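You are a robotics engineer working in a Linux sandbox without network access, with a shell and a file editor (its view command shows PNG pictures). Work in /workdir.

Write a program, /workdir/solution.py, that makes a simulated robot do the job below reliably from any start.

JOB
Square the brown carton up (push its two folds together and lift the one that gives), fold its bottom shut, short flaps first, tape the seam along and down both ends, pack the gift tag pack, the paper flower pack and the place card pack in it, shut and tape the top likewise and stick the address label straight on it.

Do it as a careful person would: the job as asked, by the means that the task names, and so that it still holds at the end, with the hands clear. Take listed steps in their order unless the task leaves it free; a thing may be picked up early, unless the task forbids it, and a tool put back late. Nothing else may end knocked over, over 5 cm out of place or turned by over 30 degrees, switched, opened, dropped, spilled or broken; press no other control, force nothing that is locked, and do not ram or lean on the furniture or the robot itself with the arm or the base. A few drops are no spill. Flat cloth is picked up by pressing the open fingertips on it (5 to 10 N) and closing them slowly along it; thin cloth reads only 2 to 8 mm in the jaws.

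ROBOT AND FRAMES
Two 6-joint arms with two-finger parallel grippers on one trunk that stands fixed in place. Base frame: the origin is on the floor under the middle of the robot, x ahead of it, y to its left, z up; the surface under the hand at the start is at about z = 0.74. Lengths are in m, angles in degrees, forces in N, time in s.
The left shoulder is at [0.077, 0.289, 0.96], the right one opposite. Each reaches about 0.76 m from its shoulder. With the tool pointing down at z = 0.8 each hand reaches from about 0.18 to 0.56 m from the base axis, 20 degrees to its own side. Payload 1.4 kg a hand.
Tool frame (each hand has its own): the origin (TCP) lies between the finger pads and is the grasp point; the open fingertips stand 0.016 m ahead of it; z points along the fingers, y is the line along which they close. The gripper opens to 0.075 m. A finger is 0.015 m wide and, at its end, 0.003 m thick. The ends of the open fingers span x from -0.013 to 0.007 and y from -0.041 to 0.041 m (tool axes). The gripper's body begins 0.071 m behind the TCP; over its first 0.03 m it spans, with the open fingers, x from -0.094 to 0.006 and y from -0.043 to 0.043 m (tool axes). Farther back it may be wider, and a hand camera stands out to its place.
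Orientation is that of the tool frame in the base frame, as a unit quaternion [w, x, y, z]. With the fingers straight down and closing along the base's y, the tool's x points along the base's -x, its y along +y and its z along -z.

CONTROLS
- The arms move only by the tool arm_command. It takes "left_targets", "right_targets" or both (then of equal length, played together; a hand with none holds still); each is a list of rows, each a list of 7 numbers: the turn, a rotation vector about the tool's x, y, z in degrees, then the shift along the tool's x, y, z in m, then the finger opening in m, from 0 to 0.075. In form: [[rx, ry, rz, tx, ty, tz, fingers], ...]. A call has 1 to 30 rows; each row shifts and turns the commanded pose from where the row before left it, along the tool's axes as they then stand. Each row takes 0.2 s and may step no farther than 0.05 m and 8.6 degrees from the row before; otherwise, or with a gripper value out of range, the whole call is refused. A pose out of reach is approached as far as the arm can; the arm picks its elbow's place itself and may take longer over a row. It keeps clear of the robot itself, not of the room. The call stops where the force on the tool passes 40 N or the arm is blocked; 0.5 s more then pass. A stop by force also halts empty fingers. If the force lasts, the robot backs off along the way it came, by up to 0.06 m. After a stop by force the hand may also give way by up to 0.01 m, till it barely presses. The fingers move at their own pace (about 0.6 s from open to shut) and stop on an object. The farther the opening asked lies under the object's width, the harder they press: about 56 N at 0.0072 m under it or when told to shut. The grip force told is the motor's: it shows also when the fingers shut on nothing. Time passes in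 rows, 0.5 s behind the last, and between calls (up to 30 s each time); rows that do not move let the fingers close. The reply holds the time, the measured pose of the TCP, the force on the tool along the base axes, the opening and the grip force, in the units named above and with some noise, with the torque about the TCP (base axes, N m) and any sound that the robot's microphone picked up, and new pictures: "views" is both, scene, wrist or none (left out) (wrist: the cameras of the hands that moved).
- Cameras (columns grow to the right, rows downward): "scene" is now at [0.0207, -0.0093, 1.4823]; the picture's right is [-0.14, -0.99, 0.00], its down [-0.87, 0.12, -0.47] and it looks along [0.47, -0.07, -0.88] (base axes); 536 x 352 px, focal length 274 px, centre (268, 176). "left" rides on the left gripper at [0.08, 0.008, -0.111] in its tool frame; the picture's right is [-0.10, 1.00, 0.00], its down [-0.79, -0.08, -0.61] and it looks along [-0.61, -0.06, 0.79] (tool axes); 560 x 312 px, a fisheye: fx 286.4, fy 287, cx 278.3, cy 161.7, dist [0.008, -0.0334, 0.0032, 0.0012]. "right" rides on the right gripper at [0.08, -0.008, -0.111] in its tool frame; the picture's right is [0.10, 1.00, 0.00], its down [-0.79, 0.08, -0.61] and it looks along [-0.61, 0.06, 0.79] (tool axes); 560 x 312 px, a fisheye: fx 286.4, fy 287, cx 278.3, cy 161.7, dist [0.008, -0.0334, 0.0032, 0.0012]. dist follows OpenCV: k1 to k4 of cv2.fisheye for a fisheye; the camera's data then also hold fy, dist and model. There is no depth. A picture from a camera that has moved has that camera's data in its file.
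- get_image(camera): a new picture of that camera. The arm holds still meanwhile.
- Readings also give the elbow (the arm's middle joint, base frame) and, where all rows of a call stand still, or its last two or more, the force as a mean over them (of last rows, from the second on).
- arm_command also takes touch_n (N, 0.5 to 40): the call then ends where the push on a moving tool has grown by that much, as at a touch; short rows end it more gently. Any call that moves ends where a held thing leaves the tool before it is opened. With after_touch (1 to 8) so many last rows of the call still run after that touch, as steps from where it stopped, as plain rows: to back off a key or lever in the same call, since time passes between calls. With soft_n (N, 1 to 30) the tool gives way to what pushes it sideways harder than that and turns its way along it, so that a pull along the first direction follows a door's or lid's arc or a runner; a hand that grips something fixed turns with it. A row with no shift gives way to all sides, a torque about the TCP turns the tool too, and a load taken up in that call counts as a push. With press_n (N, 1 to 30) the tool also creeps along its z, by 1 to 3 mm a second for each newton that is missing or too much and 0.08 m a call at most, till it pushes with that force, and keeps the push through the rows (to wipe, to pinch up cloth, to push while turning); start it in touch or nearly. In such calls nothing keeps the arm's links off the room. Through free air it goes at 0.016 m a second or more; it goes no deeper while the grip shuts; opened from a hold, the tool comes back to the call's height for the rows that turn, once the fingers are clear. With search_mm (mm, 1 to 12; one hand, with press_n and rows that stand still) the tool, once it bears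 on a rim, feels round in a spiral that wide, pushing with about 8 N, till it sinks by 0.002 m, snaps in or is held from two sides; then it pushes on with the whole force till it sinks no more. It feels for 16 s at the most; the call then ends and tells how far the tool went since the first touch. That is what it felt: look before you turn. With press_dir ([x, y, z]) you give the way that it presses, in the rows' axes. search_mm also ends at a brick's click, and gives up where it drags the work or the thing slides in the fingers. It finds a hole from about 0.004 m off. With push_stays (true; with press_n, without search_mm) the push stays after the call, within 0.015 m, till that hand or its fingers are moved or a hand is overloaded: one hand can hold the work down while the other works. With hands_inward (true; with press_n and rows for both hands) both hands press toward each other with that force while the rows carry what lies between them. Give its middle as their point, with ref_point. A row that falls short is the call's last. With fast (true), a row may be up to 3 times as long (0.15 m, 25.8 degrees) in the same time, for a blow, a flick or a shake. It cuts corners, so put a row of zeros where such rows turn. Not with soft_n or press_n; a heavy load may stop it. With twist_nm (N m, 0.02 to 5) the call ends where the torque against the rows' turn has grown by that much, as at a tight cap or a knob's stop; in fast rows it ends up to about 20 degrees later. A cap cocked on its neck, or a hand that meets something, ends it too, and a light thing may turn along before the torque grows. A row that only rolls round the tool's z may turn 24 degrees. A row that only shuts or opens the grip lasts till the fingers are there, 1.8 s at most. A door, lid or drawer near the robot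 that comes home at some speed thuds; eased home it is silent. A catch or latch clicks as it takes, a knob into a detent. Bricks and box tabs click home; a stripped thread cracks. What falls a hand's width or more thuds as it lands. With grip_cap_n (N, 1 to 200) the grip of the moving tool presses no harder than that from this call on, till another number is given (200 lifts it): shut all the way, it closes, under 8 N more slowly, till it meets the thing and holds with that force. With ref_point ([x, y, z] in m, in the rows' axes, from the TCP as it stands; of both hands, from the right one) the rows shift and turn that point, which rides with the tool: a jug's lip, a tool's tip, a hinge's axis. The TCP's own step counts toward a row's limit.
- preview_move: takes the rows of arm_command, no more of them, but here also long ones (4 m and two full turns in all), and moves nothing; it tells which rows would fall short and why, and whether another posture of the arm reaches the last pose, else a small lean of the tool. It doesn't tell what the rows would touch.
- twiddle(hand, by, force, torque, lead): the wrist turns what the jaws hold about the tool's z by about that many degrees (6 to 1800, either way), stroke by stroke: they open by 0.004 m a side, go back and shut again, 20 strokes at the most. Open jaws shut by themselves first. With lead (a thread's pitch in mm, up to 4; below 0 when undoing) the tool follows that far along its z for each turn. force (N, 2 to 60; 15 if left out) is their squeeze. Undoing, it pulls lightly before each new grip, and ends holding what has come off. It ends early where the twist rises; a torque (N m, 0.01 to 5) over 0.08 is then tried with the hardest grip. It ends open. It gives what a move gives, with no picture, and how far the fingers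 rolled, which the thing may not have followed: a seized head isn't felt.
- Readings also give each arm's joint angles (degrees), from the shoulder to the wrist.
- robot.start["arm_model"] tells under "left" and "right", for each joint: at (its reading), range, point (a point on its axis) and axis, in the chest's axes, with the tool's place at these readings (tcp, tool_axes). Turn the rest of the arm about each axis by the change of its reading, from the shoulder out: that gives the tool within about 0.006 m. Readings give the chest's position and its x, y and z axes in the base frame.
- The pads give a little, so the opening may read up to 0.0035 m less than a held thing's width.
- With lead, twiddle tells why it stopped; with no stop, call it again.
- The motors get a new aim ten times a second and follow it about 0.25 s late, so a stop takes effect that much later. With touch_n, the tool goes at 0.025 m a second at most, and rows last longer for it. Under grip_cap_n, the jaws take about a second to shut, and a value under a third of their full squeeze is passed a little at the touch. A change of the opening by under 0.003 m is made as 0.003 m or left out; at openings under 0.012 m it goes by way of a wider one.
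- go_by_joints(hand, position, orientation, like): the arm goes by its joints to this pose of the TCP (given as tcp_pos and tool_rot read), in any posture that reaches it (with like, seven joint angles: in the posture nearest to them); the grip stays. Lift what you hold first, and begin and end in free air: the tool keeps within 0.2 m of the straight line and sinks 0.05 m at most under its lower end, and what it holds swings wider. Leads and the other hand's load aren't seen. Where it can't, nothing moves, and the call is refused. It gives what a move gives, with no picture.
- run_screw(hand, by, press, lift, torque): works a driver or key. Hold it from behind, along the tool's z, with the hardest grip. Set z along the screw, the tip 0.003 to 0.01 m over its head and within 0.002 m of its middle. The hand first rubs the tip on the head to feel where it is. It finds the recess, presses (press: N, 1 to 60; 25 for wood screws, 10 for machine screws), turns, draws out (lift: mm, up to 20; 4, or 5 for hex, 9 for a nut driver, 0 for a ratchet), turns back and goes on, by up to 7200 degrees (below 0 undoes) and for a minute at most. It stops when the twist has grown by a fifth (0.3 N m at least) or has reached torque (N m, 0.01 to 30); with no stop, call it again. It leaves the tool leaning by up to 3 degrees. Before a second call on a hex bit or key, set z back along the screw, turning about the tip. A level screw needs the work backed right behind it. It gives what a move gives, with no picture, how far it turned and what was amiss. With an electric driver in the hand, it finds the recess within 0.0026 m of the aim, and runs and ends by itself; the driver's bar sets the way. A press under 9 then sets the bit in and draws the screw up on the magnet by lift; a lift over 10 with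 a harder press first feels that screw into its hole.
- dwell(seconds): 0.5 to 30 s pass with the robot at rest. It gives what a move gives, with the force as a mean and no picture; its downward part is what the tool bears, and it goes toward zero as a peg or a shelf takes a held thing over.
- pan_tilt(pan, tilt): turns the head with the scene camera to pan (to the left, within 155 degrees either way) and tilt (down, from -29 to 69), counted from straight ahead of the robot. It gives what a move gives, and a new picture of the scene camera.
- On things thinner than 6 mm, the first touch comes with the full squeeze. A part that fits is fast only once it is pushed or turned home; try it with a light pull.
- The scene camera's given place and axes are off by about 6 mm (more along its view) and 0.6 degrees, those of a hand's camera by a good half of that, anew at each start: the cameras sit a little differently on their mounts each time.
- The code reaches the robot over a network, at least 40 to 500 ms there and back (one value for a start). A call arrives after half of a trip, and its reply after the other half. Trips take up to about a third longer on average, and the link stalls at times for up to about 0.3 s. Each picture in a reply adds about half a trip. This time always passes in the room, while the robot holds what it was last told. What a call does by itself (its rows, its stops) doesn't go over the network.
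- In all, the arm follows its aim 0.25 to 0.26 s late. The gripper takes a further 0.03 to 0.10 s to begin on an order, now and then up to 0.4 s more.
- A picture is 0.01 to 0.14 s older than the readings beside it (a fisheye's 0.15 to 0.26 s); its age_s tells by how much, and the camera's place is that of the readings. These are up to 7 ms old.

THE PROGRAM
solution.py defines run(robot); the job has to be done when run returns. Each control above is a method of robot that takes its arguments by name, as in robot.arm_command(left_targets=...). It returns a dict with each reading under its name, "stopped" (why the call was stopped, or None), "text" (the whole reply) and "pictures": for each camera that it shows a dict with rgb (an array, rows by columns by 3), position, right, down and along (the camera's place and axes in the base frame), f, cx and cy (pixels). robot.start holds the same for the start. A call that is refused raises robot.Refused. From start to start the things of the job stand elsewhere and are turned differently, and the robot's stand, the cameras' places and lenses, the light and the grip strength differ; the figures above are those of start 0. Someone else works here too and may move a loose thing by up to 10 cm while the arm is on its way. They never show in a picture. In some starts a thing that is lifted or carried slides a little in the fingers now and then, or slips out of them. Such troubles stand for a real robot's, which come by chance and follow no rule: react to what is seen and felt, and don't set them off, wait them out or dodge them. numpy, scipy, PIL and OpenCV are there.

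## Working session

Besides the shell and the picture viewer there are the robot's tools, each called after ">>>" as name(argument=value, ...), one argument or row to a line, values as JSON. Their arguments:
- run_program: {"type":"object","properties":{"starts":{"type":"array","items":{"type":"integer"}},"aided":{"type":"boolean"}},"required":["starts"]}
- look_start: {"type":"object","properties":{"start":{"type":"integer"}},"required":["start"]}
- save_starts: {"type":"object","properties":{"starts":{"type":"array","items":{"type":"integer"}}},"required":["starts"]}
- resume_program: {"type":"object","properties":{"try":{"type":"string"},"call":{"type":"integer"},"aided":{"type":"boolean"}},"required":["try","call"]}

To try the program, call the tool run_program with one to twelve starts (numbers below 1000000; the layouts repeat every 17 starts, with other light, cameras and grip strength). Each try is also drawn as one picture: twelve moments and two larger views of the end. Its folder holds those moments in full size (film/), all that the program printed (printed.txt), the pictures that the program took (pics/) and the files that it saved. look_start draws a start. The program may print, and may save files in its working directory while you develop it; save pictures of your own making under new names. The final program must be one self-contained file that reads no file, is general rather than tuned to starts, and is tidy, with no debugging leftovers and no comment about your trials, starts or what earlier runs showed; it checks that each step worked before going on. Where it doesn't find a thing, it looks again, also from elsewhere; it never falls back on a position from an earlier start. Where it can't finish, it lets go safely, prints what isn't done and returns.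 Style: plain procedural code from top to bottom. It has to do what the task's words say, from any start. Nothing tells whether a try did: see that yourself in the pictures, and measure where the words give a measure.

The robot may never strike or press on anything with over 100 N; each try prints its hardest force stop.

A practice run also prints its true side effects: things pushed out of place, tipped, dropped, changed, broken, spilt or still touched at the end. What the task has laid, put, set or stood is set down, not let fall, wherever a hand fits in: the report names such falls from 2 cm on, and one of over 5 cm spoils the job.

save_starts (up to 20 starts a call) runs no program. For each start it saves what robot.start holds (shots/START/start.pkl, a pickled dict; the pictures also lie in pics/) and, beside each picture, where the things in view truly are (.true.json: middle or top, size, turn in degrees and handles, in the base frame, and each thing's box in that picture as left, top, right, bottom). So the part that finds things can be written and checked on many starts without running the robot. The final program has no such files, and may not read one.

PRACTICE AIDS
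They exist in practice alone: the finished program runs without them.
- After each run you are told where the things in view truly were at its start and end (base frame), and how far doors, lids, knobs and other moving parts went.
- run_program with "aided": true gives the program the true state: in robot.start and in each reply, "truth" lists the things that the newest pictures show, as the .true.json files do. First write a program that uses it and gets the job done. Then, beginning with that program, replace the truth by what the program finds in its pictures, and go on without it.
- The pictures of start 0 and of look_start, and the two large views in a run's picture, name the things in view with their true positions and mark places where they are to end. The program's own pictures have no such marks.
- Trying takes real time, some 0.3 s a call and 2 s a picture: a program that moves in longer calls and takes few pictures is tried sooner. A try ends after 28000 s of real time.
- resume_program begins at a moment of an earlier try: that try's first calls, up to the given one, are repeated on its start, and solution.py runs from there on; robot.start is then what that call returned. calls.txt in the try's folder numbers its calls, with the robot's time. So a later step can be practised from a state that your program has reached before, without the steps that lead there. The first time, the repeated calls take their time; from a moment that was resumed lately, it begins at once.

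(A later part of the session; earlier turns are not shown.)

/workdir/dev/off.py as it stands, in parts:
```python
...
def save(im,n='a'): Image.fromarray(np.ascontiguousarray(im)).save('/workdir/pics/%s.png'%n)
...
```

>>> run_program(
  starts=[236,238,239,242,244,247,250,251,252,267],
)

```text
start 236: the program ran to its end; ended at 1021 s after 473 calls; force stops 0; side effects: none; picture: runs/108_start236/film.png
truly, at the start (base frame, m): brown carton middle [0.317, -0.05, 0.742], turned -90.0 degrees; gift tag pack middle [0.215, 0.121, 0.752], turned 43.0 degrees; brown carton inside top [0.277, -0.05, 0.818], turned -90.0 degrees; paper flower pack middle [0.201, 0.261, 0.757], turned -1.0 degrees; place card pack middle [0.339, 0.147, 0.755], turned 9.0 degrees; address label middle [0.444, 0.2, 0.815], turned -90.0 degrees; brown carton left bottom flap middle [0.237, -0.015, 0.748], turned to 0.0 degrees (shut 90.0, open 0.0); brown carton left wall middle [0.317, -0.015, 0.748], turned to 2.0 degrees (shut 90.0, open 0.0); brown carton front bottom flap middle [0.233, -0.05, 0.742], turned to 0.0 degrees (shut 90.0, open 0.0); brown carton left top flap middle [0.397, -0.015, 0.748], turned to 0.0 degrees (shut 90.0, open 0.0); brown carton front top flap middle [0.401, -0.05, 0.742], turned to 0.0 degrees (shut 90.0, open 0.0); brown carton back bottom flap middle [0.233, -0.2, 0.751], turned to 0.0 degrees (shut 90.0, open 0.0); label feeder middle [0.477, 0.2, 0.777], turned -90.0 degrees; brown carton back wall middle [0.317, -0.2, 0.751], turned to 178.0 degrees (shut 90.0, open 0.0); brown carton back top flap middle [0.401, -0.2, 0.751], turned to 0.0 degrees (shut 90.0, open 0.0); blue tape gun middle [0.357, -0.415, 0.769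], turned 0.0 degrees
truly, at the end (base frame, m): brown carton middle [0.496, -0.156, 0.787], turned -86.0 degrees; brown carton inside top [0.419, -0.162, 0.748], turned -86.0 degrees; address label middle [0.386, -0.171, 0.835], turned -176.0 degrees; blue tape gun middle [0.354, -0.415, 0.769], turned 0.0 degrees; brown carton right wall middle [0.427, -0.276, 0.787], turned to 87.8 degrees (shut 90.0, open 0.0); brown carton right top flap middle [0.423, -0.238, 0.829], turned to 90.9 degrees (shut 90.0, open 0.0)
truly, parts that move: brown carton left bottom flap turns from 90 (shut) to 0 (open) degrees: 0 at the start, 0 to 153.2 on the way, 89.8 at the end; brown carton left wall turns from 90 (shut) to 0 (open) degrees: 2 at the start, 2 to 135 on the way, 87.8 at the end; brown carton front bottom flap turns from 90 (shut) to 0 (open) degrees: 0 at the start, -22.2 to 90.4 on the way, 90.2 at the end; brown carton left top flap turns from 90 (shut) to 0 (open) degrees: 0 at the start, -50.4 to 152.8 on the way, 91.2 at the end; brown carton front top flap turns from 90 (shut) to 0 (open) degrees: 0 at the start, -24 to 90.4 on the way, 90.3 at the end; brown carton back bottom flap turns from 90 (shut) to 0 (open) degrees: 0 at the start, -33.6 to 90.4 on the way, 90 at the end; brown carton back wall turns from 90 (shut) to 0 (open) degrees: 178 at the start, 45 to 178 on the way, 92.2 at the end; brown carton back top flap turns from 90 (shut) to 0 (open) degrees: 0 at the start, -29.6 to 90.4 on the way, 90.2 at the end
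The job is done.

start 238: the program ran to its end; ended at 1357 s after 588 calls; force stops 0; side effects: none; picture: runs/108_start238/film.png
truly, at the start (base frame, m): brown carton middle [0.417, -0.15, 0.742], turned -90.0 degrees; gift tag pack middle [0.37, 0.026, 0.752], turned 28.0 degrees; brown carton inside top [0.377, -0.15, 0.818], turned -90.0 degrees; paper flower pack middle [0.328, 0.137, 0.757], turned -158.0 degrees; place card pack middle [0.443, 0.137, 0.755], turned -147.0 degrees; address label middle [0.544, 0.1, 0.815], turned -90.0 degrees; brown carton back bottom flap middle [0.333, -0.3, 0.751], turned to 0.0 degrees (shut 90.0, open 0.0); brown carton front bottom flap middle [0.333, -0.15, 0.742], turned to 0.0 degrees (shut 90.0, open 0.0); brown carton left bottom flap middle [0.337, -0.115, 0.748], turned to 0.0 degrees (shut 90.0, open 0.0); brown carton back wall middle [0.417, -0.3, 0.751], turned to 178.0 degrees (shut 90.0, open 0.0); brown carton left wall middle [0.417, -0.115, 0.748], turned to 2.0 degrees (shut 90.0, open 0.0); brown carton back top flap middle [0.501, -0.3, 0.751], turned to 0.0 degrees (shut 90.0, open 0.0); brown carton front top flap middle [0.501, -0.15, 0.742], turned to 0.0 degrees (shut 90.0, open 0.0); brown carton left top flap middle [0.497, -0.115, 0.748], turned to 0.0 degrees (shut 90.0, open 0.0); label feeder middle [0.577, 0.1, 0.777], turned -90.0 degrees; blue tape gun middle [0.457, -0.515, 0.769], turned 0.0 degrees
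truly, at the end (base frame, m): brown carton middle [0.506, -0.169, 0.787], turned -87.0 degrees; brown carton inside top [0.43, -0.173, 0.748], turned -87.0 degrees; address label middle [0.403, -0.18, 0.835], turned -177.0 degrees; blue tape gun middle [0.451, -0.517, 0.769], turned 0.0 degrees; brown carton right wall middle [0.436, -0.288, 0.787], turned to 87.7 degrees (shut 90.0, open 0.0); brown carton right top flap middle [0.432, -0.25, 0.829], turned to 90.0 degrees (shut 90.0, open 0.0)
truly, parts that move: brown carton back bottom flap turns from 90 (shut) to 0 (open) degrees: 0 at the start, -29.6 to 90.4 on the way, 90 at the end; brown carton front bottom flap turns from 90 (shut) to 0 (open) degrees: 0 at the start, -21.4 to 90.4 on the way, 90.2 at the end; brown carton left bottom flap turns from 90 (shut) to 0 (open) degrees: 0 at the start, 0 to 152.6 on the way, 89.8 at the end; brown carton back wall turns from 90 (shut) to 0 (open) degrees: 178 at the start, 45 to 178 on the way, 92.3 at the end; brown carton left wall turns from 90 (shut) to 0 (open) degrees: 2 at the start, 2 to 135 on the way, 87.7 at the end; brown carton back top flap turns from 90 (shut) to 0 (open) degrees: 0 at the start, -29.7 to 90.3 on the way, 90.2 at the end; brown carton front top flap turns from 90 (shut) to 0 (open) degrees: 0 at the start, -20.1 to 90.3 on the way, 90.3 at the end; brown carton left top flap turns from 90 (shut) to 0 (open) degrees: 0 at the start, -47.4 to 150.8 on the way, 90.1 at the end
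Trouble in laying the tape gun ready: stopped in row 5 (right hand): the held thing left the tool; the commanded pose is now the measured one
Trouble in taping one half of the bottom: stopped in row 7 (right hand): the held thing left the tool; the commanded pose is now the measured one
Trouble in packing the gift tag pack: stopped in row 1 (right hand): the held thing left the tool; the commanded pose is now the measured one
Trouble in taping the other half of the top: stopped in row 20 (right hand): the held thing left the tool; the commanded pose is now the measured one
The job is done.

start 239: the program ran to its end; ended at 1335 s after 641 calls; force stops 0; side effects: none; picture: runs/108_start239/film.png
truly, at the start (base frame, m): brown carton middle [0.417, -0.05, 0.742], turned -90.0 degrees; gift tag pack middle [0.326, 0.119, 0.752], turned 93.0 degrees; brown carton inside top [0.377, -0.05, 0.818], turned -90.0 degrees; paper flower pack middle [0.307, 0.288, 0.757], turned 103.0 degrees; place card pack middle [0.431, 0.183, 0.755], turned -134.0 degrees; address label middle [0.544, 0.2, 0.815], turned -90.0 degrees; brown carton left bottom flap middle [0.337, -0.015, 0.748], turned to 0.0 degrees (shut 90.0, open 0.0); brown carton front bottom flap middle [0.333, -0.05, 0.742], turned to 0.0 degrees (shut 90.0, open 0.0); brown carton left wall middle [0.417, -0.015, 0.748], turned to 2.0 degrees (shut 90.0, open 0.0); brown carton back bottom flap middle [0.333, -0.2, 0.751], turned to 0.0 degrees (shut 90.0, open 0.0); brown carton back wall middle [0.417, -0.2, 0.751], turned to 178.0 degrees (shut 90.0, open 0.0); label feeder middle [0.577, 0.2, 0.777], turned -90.0 degrees; brown carton left top flap middle [0.497, -0.015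, 0.748], turned to 0.0 degrees (shut 90.0, open 0.0); brown carton front top flap middle [0.501, -0.05, 0.742], turned to 0.0 degrees (shut 90.0, open 0.0); brown carton back top flap middle [0.501, -0.2, 0.751], turned to 0.0 degrees (shut 90.0, open 0.0)
truly, at the end (base frame, m): brown carton middle [0.509, -0.163, 0.787], turned -88.0 degrees; brown carton inside top [0.432, -0.165, 0.748], turned -88.0 degrees; address label middle [0.4, -0.164, 0.835], turned -178.0 degrees; blue tape gun middle [0.451, -0.413, 0.769], turned -1.0 degrees; brown carton right wall middle [0.435, -0.277, 0.787], turned to 89.8 degrees (shut 90.0, open 0.0); brown carton right top flap middle [0.434, -0.239, 0.829], turned to 90.7 degrees (shut 90.0, open 0.0)
truly, parts that move: brown carton left bottom flap turns from 90 (shut) to 0 (open) degrees: 0 at the start, 0 to 152 on the way, 89.8 at the end; brown carton front bottom flap turns from 90 (shut) to 0 (open) degrees: 0 at the start, -23.5 to 90.4 on the way, 90.3 at the end; brown carton left wall turns from 90 (shut) to 0 (open) degrees: 2 at the start, 2 to 135 on the way, 89.8 at the end; brown carton back bottom flap turns from 90 (shut) to 0 (open) degrees: 0 at the start, -32.7 to 90.4 on the way, 90.1 at the end; brown carton back wall turns from 90 (shut) to 0 (open) degrees: 178 at the start, 45 to 178 on the way, 90.2 at the end; brown carton left top flap turns from 90 (shut) to 0 (open) degrees: 0 at the start, -45.1 to 148.8 on the way, 90 at the end; brown carton front top flap turns from 90 (shut) to 0 (open) degrees: 0 at the start, -24.1 to 90.4 on the way, 90.3 at the end; brown carton back top flap turns from 90 (shut) to 0 (open) degrees: 0 at the start, -31.8 to 90.4 on the way, 90.3 at the end
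Trouble in taping the other half of the bottom: stopped in row 16 (right hand): the held thing left the tool; the commanded pose is now the measured one
Trouble in packing the place card pack: stopped in row 3 (right hand): the held thing left the tool; the commanded pose is now the measured one
Trouble in packing the place card pack: stopped in row 8 (right hand): the held thing left the tool; the commanded pose is now the measured one
The job is done.

start 242: the program ran to its end; ended at 906 s after 468 calls; force stops 0; side effects: none; picture: runs/108_start242/film.png
truly, at the start (base frame, m): brown carton middle [0.441, -0.18, 0.742], turned -88.0 degrees; gift tag pack middle [0.337, 0.038, 0.752], turned -52.0 degrees; brown carton inside top [0.401, -0.181, 0.818], turned -88.0 degrees; paper flower pack middle [0.337, 0.193, 0.757], turned 14.0 degrees; place card pack middle [0.457, 0.089, 0.755], turned -79.0 degrees; address label middle [0.563, 0.113, 0.815], turned -97.0 degrees; brown carton left bottom flap middle [0.36, -0.148, 0.748], turned to 0.0 degrees (shut 90.0, open 0.0); brown carton front bottom flap middle [0.357, -0.183, 0.742], turned to 0.0 degrees (shut 90.0, open 0.0); brown carton left wall middle [0.44, -0.145, 0.748], turned to 2.0 degrees (shut 90.0, open 0.0); brown carton back bottom flap middle [0.362, -0.333, 0.751], turned to 0.0 degrees (shut 90.0, open 0.0); brown carton left top flap middle [0.52, -0.142, 0.748], turned to 0.0 degrees (shut 90.0, open 0.0); brown carton front top flap middle [0.525, -0.177, 0.742], turned to 0.0 degrees (shut 90.0, open 0.0); brown carton back wall middle [0.446, -0.33, 0.751], turned to 178.0 degrees (shut 90.0, open 0.0); brown carton back top flap middle [0.53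, -0.327, 0.751], turned to 0.0 degrees (shut 90.0, open 0.0); label feeder middle [0.596, 0.109, 0.777], turned -97.0 degrees; blue tape gun middle [0.491, -0.518, 0.769], turned -2.0 degrees
truly, at the end (base frame, m): brown carton middle [0.513, -0.157, 0.787], turned -87.0 degrees; address label middle [0.407, -0.165, 0.835], turned -176.0 degrees; blue tape gun middle [0.491, -0.521, 0.769], turned 0.0 degrees; brown carton right wall middle [0.442, -0.276, 0.787], turned to 87.4 degrees (shut 90.0, open 0.0); brown carton right top flap middle [0.439, -0.238, 0.829], turned to 90.2 degrees (shut 90.0, open 0.0)
truly, parts that move: brown carton left bottom flap turns from 90 (shut) to 0 (open) degrees: 0 at the start, 0 to 153 on the way, 89.8 at the end; brown carton front bottom flap turns from 90 (shut) to 0 (open) degrees: 0 at the start, -24.2 to 90.3 on the way, 90.2 at the end; brown carton left wall turns from 90 (shut) to 0 (open) degrees: 2 at the start, 2 to 135 on the way, 87.4 at the end; brown carton back bottom flap turns from 90 (shut) to 0 (open) degrees: 0 at the start, -29.1 to 90.3 on the way, 90.1 at the end; brown carton left top flap turns from 90 (shut) to 0 (open) degrees: 0 at the start, -45.9 to 153.2 on the way, 91.4 at the end; brown carton front top flap turns from 90 (shut) to 0 (open) degrees: 0 at the start, -24.9 to 90.4 on the way, 90.3 at the end; brown carton back wall turns from 90 (shut) to 0 (open) degrees: 178 at the start, 45 to 178 on the way, 92.6 at the end; brown carton back top flap turns from 90 (shut) to 0 (open) degrees: 0 at the start, -29.3 to 90.3 on the way, 90.2 at the end
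The job is done.

start 244: the program ran to its end; ended at 934 s after 463 calls; force stops 0; side effects: none; picture: runs/108_start244/film.png
truly, at the start (base frame, m): brown carton middle [0.433, -0.206, 0.742], turned -85.0 degrees; gift tag pack middle [0.306, -0.029, 0.752], turned -80.0 degrees; brown carton inside top [0.394, -0.209, 0.818], turned -85.0 degrees; paper flower pack middle [0.355, 0.135, 0.757], turned 76.0 degrees; place card pack middle [0.464, 0.098, 0.755], turned 61.0 degrees; address label middle [0.577, 0.051, 0.815], turned -83.0 degrees; brown carton front bottom flap middle [0.35, -0.214, 0.742], turned to 0.0 degrees (shut 90.0, open 0.0); brown carton left bottom flap middle [0.35, -0.178, 0.748], turned to 0.0 degrees (shut 90.0, open 0.0); brown carton back bottom flap middle [0.364, -0.363, 0.751], turned to 0.0 degrees (shut 90.0, open 0.0); brown carton left wall middle [0.43, -0.171, 0.748], turned to 2.0 degrees (shut 90.0, open 0.0); brown carton back wall middle [0.447, -0.355, 0.751], turned to 178.0 degrees (shut 90.0, open 0.0); brown carton left top flap middle [0.51, -0.163, 0.748], turned to 0.0 degrees (shut 90.0, open 0.0); brown carton front top flap middle [0.517, -0.198, 0.742], turned to 0.0 degrees (shut 90.0, open 0.0); label feeder middle [0.61, 0.054, 0.777], turned -83.0 degrees; brown carton back top flap middle [0.531, -0.347, 0.751], turned to 0.0 degrees (shut 90.0, open 0.0)
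truly, at the end (base frame, m): brown carton middle [0.507, -0.164, 0.787], turned -91.0 degrees; brown carton inside top [0.43, -0.163, 0.748], turned -91.0 degrees; address label middle [0.396, -0.16, 0.835], turned 180.0 degrees; brown carton right wall middle [0.429, -0.278, 0.787], turned to 87.6 degrees (shut 90.0, open 0.0); brown carton right top flap middle [0.428, -0.24, 0.829], turned to 90.0 degrees (shut 90.0, open 0.0); blue tape gun middle [0.507, -0.572, 0.769], turned 4.0 degrees
truly, parts that move: brown carton front bottom flap turns from 90 (shut) to 0 (open) degrees: 0 at the start, -24.7 to 90.3 on the way, 90.2 at the end; brown carton left bottom flap turns from 90 (shut) to 0 (open) degrees: 0 at the start, 0 to 151.9 on the way, 89.8 at the end; brown carton back bottom flap turns from 90 (shut) to 0 (open) degrees: 0 at the start, -30 to 90.4 on the way, 90 at the end; brown carton left wall turns from 90 (shut) to 0 (open) degrees: 2 at the start, 2 to 134.8 on the way, 87.6 at the end; brown carton back wall turns from 90 (shut) to 0 (open) degrees: 178 at the start, 45.3 to 178 on the way, 92.4 at the end; brown carton left top flap turns from 90 (shut) to 0 (open) degrees: 0 at the start, -49.6 to 153.1 on the way, 91.2 at the end; brown carton front top flap turns from 90 (shut) to 0 (open) degrees: 0 at the start, -22.9 to 90.4 on the way, 90.3 at the end; brown carton back top flap turns from 90 (shut) to 0 (open) degrees: 0 at the start, -29 to 90.3 on the way, 90.3 at the end
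The job is done.

start 247: the program ran to its end; ended at 1054 s after 543 calls; force stops 0; side effects: none; picture: runs/108_start247/film.png
truly, at the start (base frame, m): brown carton middle [0.499, -0.193, 0.742], turned -118.0 degrees; gift tag pack middle [0.366, -0.004, 0.752], turned -171.0 degrees; brown carton inside top [0.464, -0.175, 0.818], turned -118.0 degrees; paper flower pack middle [0.404, 0.136, 0.757], turned -117.0 degrees; place card pack middle [0.512, 0.03, 0.755], turned -94.0 degrees; address label middle [0.621, 0.046, 0.815], turned -59.0 degrees; brown carton front bottom flap middle [0.425, -0.154, 0.742], turned to 0.0 degrees (shut 90.0, open 0.0); brown carton left bottom flap middle [0.445, -0.125, 0.748], turned to 0.0 degrees (shut 90.0, open 0.0); brown carton back bottom flap middle [0.355, -0.287, 0.751], turned to 0.0 degrees (shut 90.0, open 0.0); brown carton right bottom flap middle [0.342, -0.32, 0.744], turned to -0.0 degrees (shut 90.0, open 0.0); brown carton left wall middle [0.515, -0.162, 0.748], turned to 2.0 degrees (shut 90.0, open 0.0); brown carton back wall middle [0.429, -0.326, 0.751], turned to 178.0 degrees (shut 90.0, open 0.0); brown carton front top flap middle [0.573, -0.232, 0.742], turned to 0.0 degrees (shut 90.0, open 0.0); brown carton left top flap middle [0.586, -0.199, 0.748], turned to 0.0 degrees (shut 90.0, open 0.0); brown carton back top flap middle [0.503, -0.365, 0.751], turned to 0.0 degrees (shut 90.0, open 0.0); label feeder middle [0.649, 0.063, 0.777], turned -59.0 degrees
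truly, at the end (base frame, m): brown carton middle [0.503, -0.166, 0.787], turned -87.0 degrees; brown carton inside top [0.427, -0.171, 0.748], turned -87.0 degrees; address label middle [0.393, -0.185, 0.835], turned -178.0 degrees; blue tape gun middle [0.413, -0.538, 0.769], turned 37.0 degrees; brown carton right wall middle [0.433, -0.284, 0.787], turned to 88.7 degrees (shut 90.0, open 0.0); brown carton right top flap middle [0.43, -0.246, 0.829], turned to 90.8 degrees (shut 90.0, open 0.0)
truly, parts that move: brown carton front bottom flap turns from 90 (shut) to 0 (open) degrees: 0 at the start, -25.1 to 90.4 on the way, 90.3 at the end; brown carton left bottom flap turns from 90 (shut) to 0 (open) degrees: 0 at the start, 0 to 152.7 on the way, 89.8 at the end; brown carton back bottom flap turns from 90 (shut) to 0 (open) degrees: 0 at the start, -32.2 to 90.4 on the way, 90 at the end; brown carton right bottom flap turns from 90 (shut) to 0 (open) degrees: -0 at the start, -0 to 151.2 on the way, 89.7 at the end; brown carton left wall turns from 90 (shut) to 0 (open) degrees: 2 at the start, 2 to 135 on the way, 88.7 at the end; brown carton back wall turns from 90 (shut) to 0 (open) degrees: 178 at the start, 45 to 178 on the way, 91.3 at the end; brown carton front top flap turns from 90 (shut) to 0 (open) degrees: 0 at the start, -21.4 to 90.4 on the way, 90.3 at the end; brown carton left top flap turns from 90 (shut) to 0 (open) degrees: 0 at the start, -48.4 to 151.9 on the way, 90.6 at the end
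Trouble in putting the tape gun back: the tape gun cannot be gripped
Trouble in putting the tape gun back: the tape gun cannot be gripped
Trouble in putting the tape gun back: the tape gun cannot be gripped
Trouble in putting the tape gun back: the tape gun cannot be gripped
Not done: putting the tape gun back.

start 250: the program ran to its end; ended at 948 s after 487 calls; force stops 0; side effects: none; picture: runs/108_start250/film.png
truly, at the start (base frame, m): brown carton middle [0.435, -0.229, 0.742], turned -81.0 degrees; gift tag pack middle [0.375, -0.003, 0.752], turned -114.0 degrees; brown carton inside top [0.396, -0.235, 0.818], turned -81.0 degrees; paper flower pack middle [0.361, 0.122, 0.757], turned -82.0 degrees; place card pack middle [0.498, 0.031, 0.755], turned 55.0 degrees; address label middle [0.627, 0.054, 0.815], turned -67.0 degrees; brown carton front bottom flap middle [0.352, -0.242, 0.742], turned to 0.0 degrees (shut 90.0, open 0.0); brown carton left bottom flap middle [0.351, -0.207, 0.748], turned to 0.0 degrees (shut 90.0, open 0.0); brown carton back bottom flap middle [0.376, -0.39, 0.751], turned to 0.0 degrees (shut 90.0, open 0.0); brown carton left wall middle [0.43, -0.194, 0.748], turned to 2.0 degrees (shut 90.0, open 0.0); brown carton back wall middle [0.459, -0.377, 0.751], turned to 178.0 degrees (shut 90.0, open 0.0); brown carton front top flap middle [0.518, -0.216, 0.742], turned to 0.0 degrees (shut 90.0, open 0.0); brown carton left top flap middle [0.509, -0.182, 0.748], turned to 0.0 degrees (shut 90.0, open 0.0); brown carton back top flap middle [0.542, -0.364, 0.751], turned to 0.0 degrees (shut 90.0, open 0.0); blue tape gun middle [0.494, -0.563, 0.769], turned 7.0 degrees
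truly, at the end (base frame, m): brown carton middle [0.507, -0.167, 0.787], turned -86.0 degrees; brown carton inside top [0.43, -0.173, 0.748], turned -86.0 degrees; address label middle [0.4, -0.178, 0.835], turned -175.0 degrees; brown carton right wall middle [0.439, -0.284, 0.787], turned to 90.3 degrees (shut 90.0, open 0.0); blue tape gun middle [0.499, -0.562, 0.769], turned 7.0 degrees; brown carton right top flap middle [0.436, -0.246, 0.829], turned to 90.3 degrees (shut 90.0, open 0.0)
truly, parts that move: brown carton front bottom flap turns from 90 (shut) to 0 (open) degrees: 0 at the start, -20.8 to 90.4 on the way, 90.3 at the end; brown carton left bottom flap turns from 90 (shut) to 0 (open) degrees: 0 at the start, 0 to 151.5 on the way, 89.7 at the end; brown carton back bottom flap turns from 90 (shut) to 0 (open) degrees: 0 at the start, -29.4 to 90.4 on the way, 90 at the end; brown carton left wall turns from 90 (shut) to 0 (open) degrees: 2 at the start, 2 to 135 on the way, 90.3 at the end; brown carton back wall turns from 90 (shut) to 0 (open) degrees: 178 at the start, 45 to 178 on the way, 89.7 at the end; brown carton front top flap turns from 90 (shut) to 0 (open) degrees: 0 at the start, -21 to 90.4 on the way, 90.3 at the end; brown carton left top flap turns from 90 (shut) to 0 (open) degrees: 0 at the start, -48 to 152 on the way, 90.5 at the end; brown carton back top flap turns from 90 (shut) to 0 (open) degrees: 0 at the start, -27.6 to 90.4 on the way, 90.2 at the end
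The job is done.

start 251: the program ran to its end; ended at 967 s after 474 calls; force stops 0; side effects: none; picture: runs/108_start251/film.png
truly, at the start (base frame, m): brown carton middle [0.512, -0.057, 0.742], turned -77.0 degrees; gift tag pack middle [0.389, 0.114, 0.752], turned -101.0 degrees; brown carton inside top [0.473, -0.066, 0.818], turned -77.0 degrees; paper flower pack middle [0.394, 0.259, 0.757], turned 97.0 degrees; place card pack middle [0.504, 0.214, 0.755], turned 158.0 degrees; address label middle [0.648, 0.21, 0.815], turned -107.0 degrees; brown carton left bottom flap middle [0.426, -0.041, 0.748], turned to 0.0 degrees (shut 90.0, open 0.0); brown carton front bottom flap middle [0.43, -0.076, 0.742], turned to 0.0 degrees (shut 90.0, open 0.0); brown carton back bottom flap middle [0.464, -0.222, 0.751], turned to 0.0 degrees (shut 90.0, open 0.0); brown carton left wall middle [0.504, -0.023, 0.748], turned to 2.0 degrees (shut 90.0, open 0.0); brown carton back wall middle [0.546, -0.203, 0.751], turned to 178.0 degrees (shut 90.0, open 0.0); brown carton left top flap middle [0.582, -0.005, 0.748], turned to 0.0 degrees (shut 90.0, open 0.0); brown carton front top flap middle [0.594, -0.038, 0.742], turned to 0.0 degrees (shut 90.0, open 0.0); label feeder middle [0.679, 0.2, 0.777], turned -107.0 degrees; brown carton back top flap middle [0.627, -0.184, 0.751], turned to 0.0 degrees (shut 90.0, open 0.0); blue tape gun middle [0.511, -0.389, 0.769], turned 7.0 degrees
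truly, at the end (base frame, m): brown carton middle [0.496, -0.158, 0.787], turned -88.0 degrees; brown carton inside top [0.42, -0.161, 0.748], turned -88.0 degrees; address label middle [0.387, -0.166, 0.835], turned -178.0 degrees; brown carton right wall middle [0.424, -0.276, 0.787], turned to 87.4 degrees (shut 90.0, open 0.0); brown carton right top flap middle [0.421, -0.238, 0.829], turned to 90.1 degrees (shut 90.0, open 0.0)
truly, parts that move: brown carton left bottom flap turns from 90 (shut) to 0 (open) degrees: 0 at the start, 0 to 152.9 on the way, 89.8 at the end; brown carton front bottom flap turns from 90 (shut) to 0 (open) degrees: 0 at the start, -24.1 to 90.3 on the way, 90.2 at the end; brown carton back bottom flap turns from 90 (shut) to 0 (open) degrees: 0 at the start, -29.7 to 90.3 on the way, 90 at the end; brown carton left wall turns from 90 (shut) to 0 (open) degrees: 2 at the start, 2 to 135 on the way, 87.4 at the end; brown carton back wall turns from 90 (shut) to 0 (open) degrees: 178 at the start, 45 to 178 on the way, 92.6 at the end; brown carton left top flap turns from 90 (shut) to 0 (open) degrees: 0 at the start, -46.7 to 152.3 on the way, 90.8 at the end; brown carton front top flap turns from 90 (shut) to 0 (open) degrees: 0 at the start, -21.9 to 90.3 on the way, 90.3 at the end; brown carton back top flap turns from 90 (shut) to 0 (open) degrees: 0 at the start, -30 to 90.3 on the way, 90.2 at the end
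The job is done.

start 252: the program ran to its end; ended at 1095 s after 452 calls; force stops 0; side effects: none; picture: runs/108_start252/film.png
truly, at the start (base frame, m): brown carton middle [0.453, -0.186, 0.742], turned -78.0 degrees; gift tag pack middle [0.315, -0.049, 0.752], turned -176.0 degrees; brown carton inside top [0.414, -0.195, 0.818], turned -78.0 degrees; paper flower pack middle [0.328, 0.126, 0.757], turned -53.0 degrees; place card pack middle [0.436, 0.097, 0.755], turned -104.0 degrees; address label middle [0.532, 0.058, 0.815], turned -79.0 degrees; brown carton left bottom flap middle [0.367, -0.169, 0.748], turned to 0.0 degrees (shut 90.0, open 0.0); brown carton front bottom flap middle [0.371, -0.204, 0.742], turned to 0.0 degrees (shut 90.0, open 0.0); brown carton left wall middle [0.446, -0.152, 0.748], turned to 2.0 degrees (shut 90.0, open 0.0); brown carton back bottom flap middle [0.402, -0.35, 0.751], turned to 0.0 degrees (shut 90.0, open 0.0); label feeder middle [0.564, 0.064, 0.777], turned -79.0 degrees; brown carton back wall middle [0.484, -0.333, 0.751], turned to 178.0 degrees (shut 90.0, open 0.0); brown carton left top flap middle [0.524, -0.135, 0.748], turned to 0.0 degrees (shut 90.0, open 0.0); brown carton front top flap middle [0.535, -0.169, 0.742], turned to 0.0 degrees (shut 90.0, open 0.0); brown carton back top flap middle [0.566, -0.316, 0.751], turned to 0.0 degrees (shut 90.0, open 0.0); blue tape gun middle [0.447, -0.57, 0.769], turned 0.0 degrees
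truly, at the end (base frame, m): brown carton middle [0.514, -0.169, 0.787], turned -91.0 degrees; brown carton inside top [0.437, -0.168, 0.748], turned -91.0 degrees; address label middle [0.4, -0.169, 0.835], turned -177.0 degrees; blue tape gun middle [0.448, -0.571, 0.769], turned -1.0 degrees; brown carton right wall middle [0.435, -0.281, 0.787], turned to 88.6 degrees (shut 90.0, open 0.0); brown carton right top flap middle [0.435, -0.243, 0.829], turned to 90.8 degrees (shut 90.0, open 0.0)
truly, parts that move: brown carton left bottom flap turns from 90 (shut) to 0 (open) degrees: 0 at the start, 0 to 152.2 on the way, 89.7 at the end; brown carton front bottom flap turns from 90 (shut) to 0 (open) degrees: 0 at the start, -22.9 to 90.4 on the way, 90.2 at the end; brown carton left wall turns from 90 (shut) to 0 (open) degrees: 2 at the start, 2 to 135 on the way, 88.6 at the end; brown carton back bottom flap turns from 90 (shut) to 0 (open) degrees: 0 at the start, -29.8 to 90.4 on the way, 90 at the end; brown carton back wall turns from 90 (shut) to 0 (open) degrees: 178 at the start, 45 to 178 on the way, 91.4 at the end; brown carton left top flap turns from 90 (shut) to 0 (open) degrees: 0 at the start, -44.5 to 151.3 on the way, 90.5 at the end; brown carton front top flap turns from 90 (shut) to 0 (open) degrees: 0 at the start, -24.9 to 90.4 on the way, 90.3 at the end; brown carton back top flap turns from 90 (shut) to 0 (open) degrees: 0 at the start, -28.4 to 90.4 on the way, 90.2 at the end
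The job is done.

start 267: the program ran to its end; ended at 1132 s after 524 calls; force stops 0; side effects: none; picture: runs/108_start267/film.png
truly, at the start (base frame, m): brown carton middle [0.435, -0.229, 0.742], turned -81.0 degrees; gift tag pack middle [0.375, -0.003, 0.752], turned -114.0 degrees; brown carton inside top [0.396, -0.235, 0.818], turned -81.0 degrees; paper flower pack middle [0.361, 0.122, 0.757], turned -82.0 degrees; place card pack middle [0.498, 0.031, 0.755], turned 55.0 degrees; address label middle [0.627, 0.054, 0.815], turned -67.0 degrees; brown carton left bottom flap middle [0.351, -0.207, 0.748], turned to 0.0 degrees (shut 90.0, open 0.0); brown carton front bottom flap middle [0.352, -0.242, 0.742], turned to 0.0 degrees (shut 90.0, open 0.0); brown carton left wall middle [0.43, -0.194, 0.748], turned to 2.0 degrees (shut 90.0, open 0.0); brown carton back bottom flap middle [0.376, -0.39, 0.751], turned to 0.0 degrees (shut 90.0, open 0.0); brown carton back wall middle [0.459, -0.377, 0.751], turned to 178.0 degrees (shut 90.0, open 0.0); brown carton left top flap middle [0.509, -0.182, 0.748], turned to 0.0 degrees (shut 90.0, open 0.0); brown carton front top flap middle [0.518, -0.216, 0.742], turned to 0.0 degrees (shut 90.0, open 0.0); brown carton back top flap middle [0.542, -0.364, 0.751], turned to 0.0 degrees (shut 90.0, open 0.0); blue tape gun middle [0.494, -0.563, 0.769], turned 7.0 degrees
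truly, at the end (base frame, m): brown carton middle [0.527, -0.168, 0.787], turned -87.0 degrees; brown carton inside top [0.451, -0.172, 0.748], turned -87.0 degrees; address label middle [0.422, -0.179, 0.835], turned -172.0 degrees; blue tape gun middle [0.495, -0.565, 0.769], turned 7.0 degrees
truly, parts that move: brown carton left bottom flap turns from 90 (shut) to 0 (open) degrees: 0 at the start, -0.1 to 151.4 on the way, 89.7 at the end; brown carton front bottom flap turns from 90 (shut) to 0 (open) degrees: 0 at the start, -26.7 to 90.3 on the way, 90.2 at the end; brown carton left wall turns from 90 (shut) to 0 (open) degrees: 2 at the start, 2 to 135 on the way, 90.9 at the end; brown carton back bottom flap turns from 90 (shut) to 0 (open) degrees: 0 at the start, -28.2 to 90.4 on the way, 90 at the end; brown carton back wall turns from 90 (shut) to 0 (open) degrees: 178 at the start, 45 to 178 on the way, 89.1 at the end; brown carton left top flap turns from 90 (shut) to 0 (open) degrees: 0 at the start, -44.5 to 152.3 on the way, 90.9 at the end; brown carton front top flap turns from 90 (shut) to 0 (open) degrees: 0 at the start, -36.9 to 90.4 on the way, 90.3 at the end; brown carton back top flap turns from 90 (shut) to 0 (open) degrees: 0 at the start, -28.3 to 90.4 on the way, 90.2 at the end
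The job is done.
```

```bash
cd /workdir && cmp solution.py bak/final108.py && python3 - <<'EOF'
from PIL import Image, ImageDraw
import glob
M=Image.new('RGB',(390*4,270*3))
for k,n in enumerate((236,238,239,242,244,247,250,251,252,267)):
    im=Image.open(sorted(glob.glob('runs/108_start%d/film/*'%n))[-1]).convert('RGB').crop((230,90,490,270)).resize((390,270),Image.LANCZOS)
    ImageDraw.Draw(im).text((3,3),str(n),fill=(255,0,0)); M.paste(im,(k%4*390,k//4*270))
M.save('pics/ends108.png')
EOF
```

```text
(no output)
```

View /workdir/pics/ends108.png

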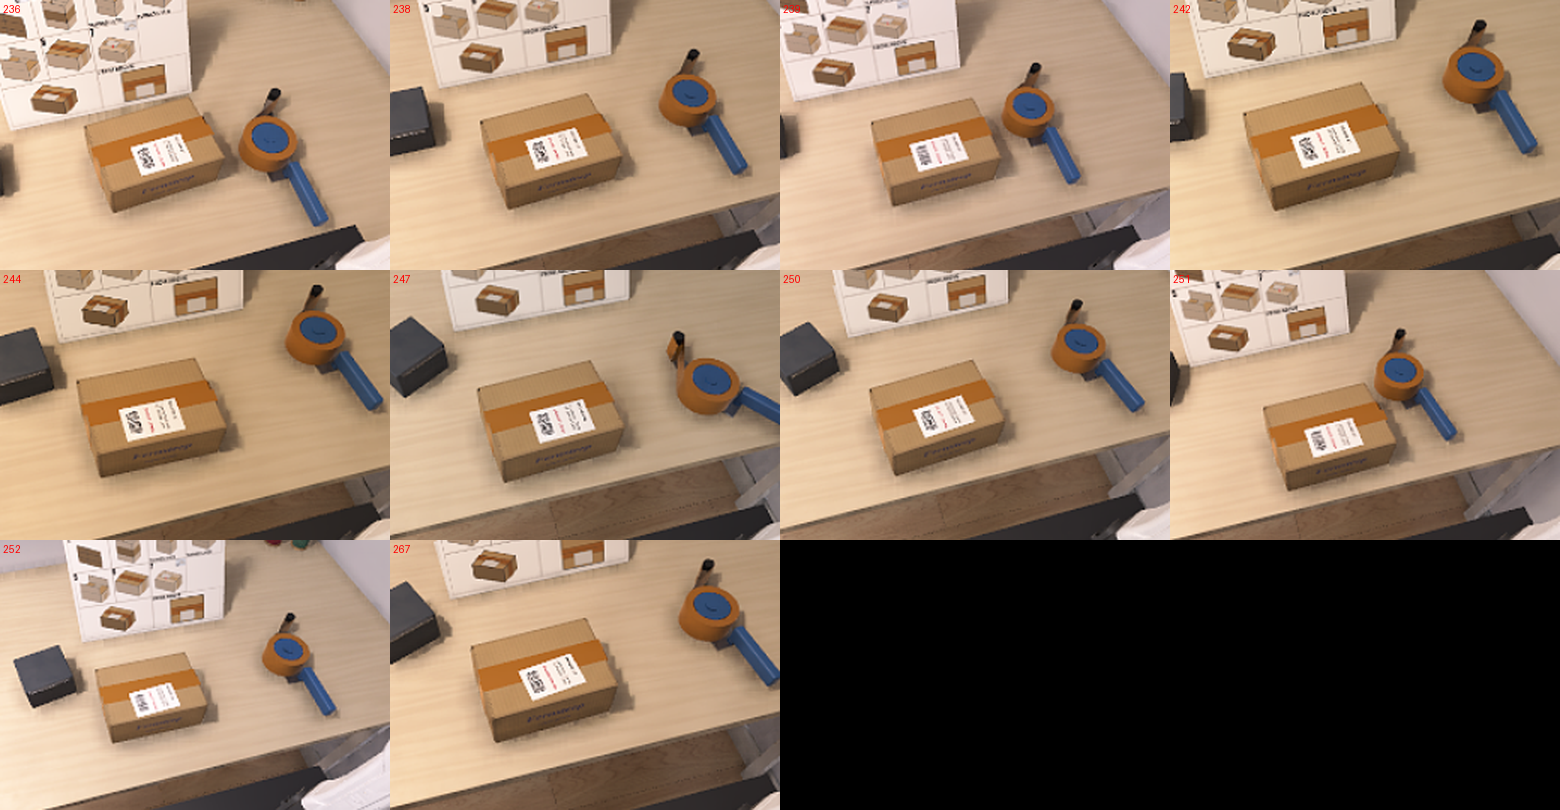

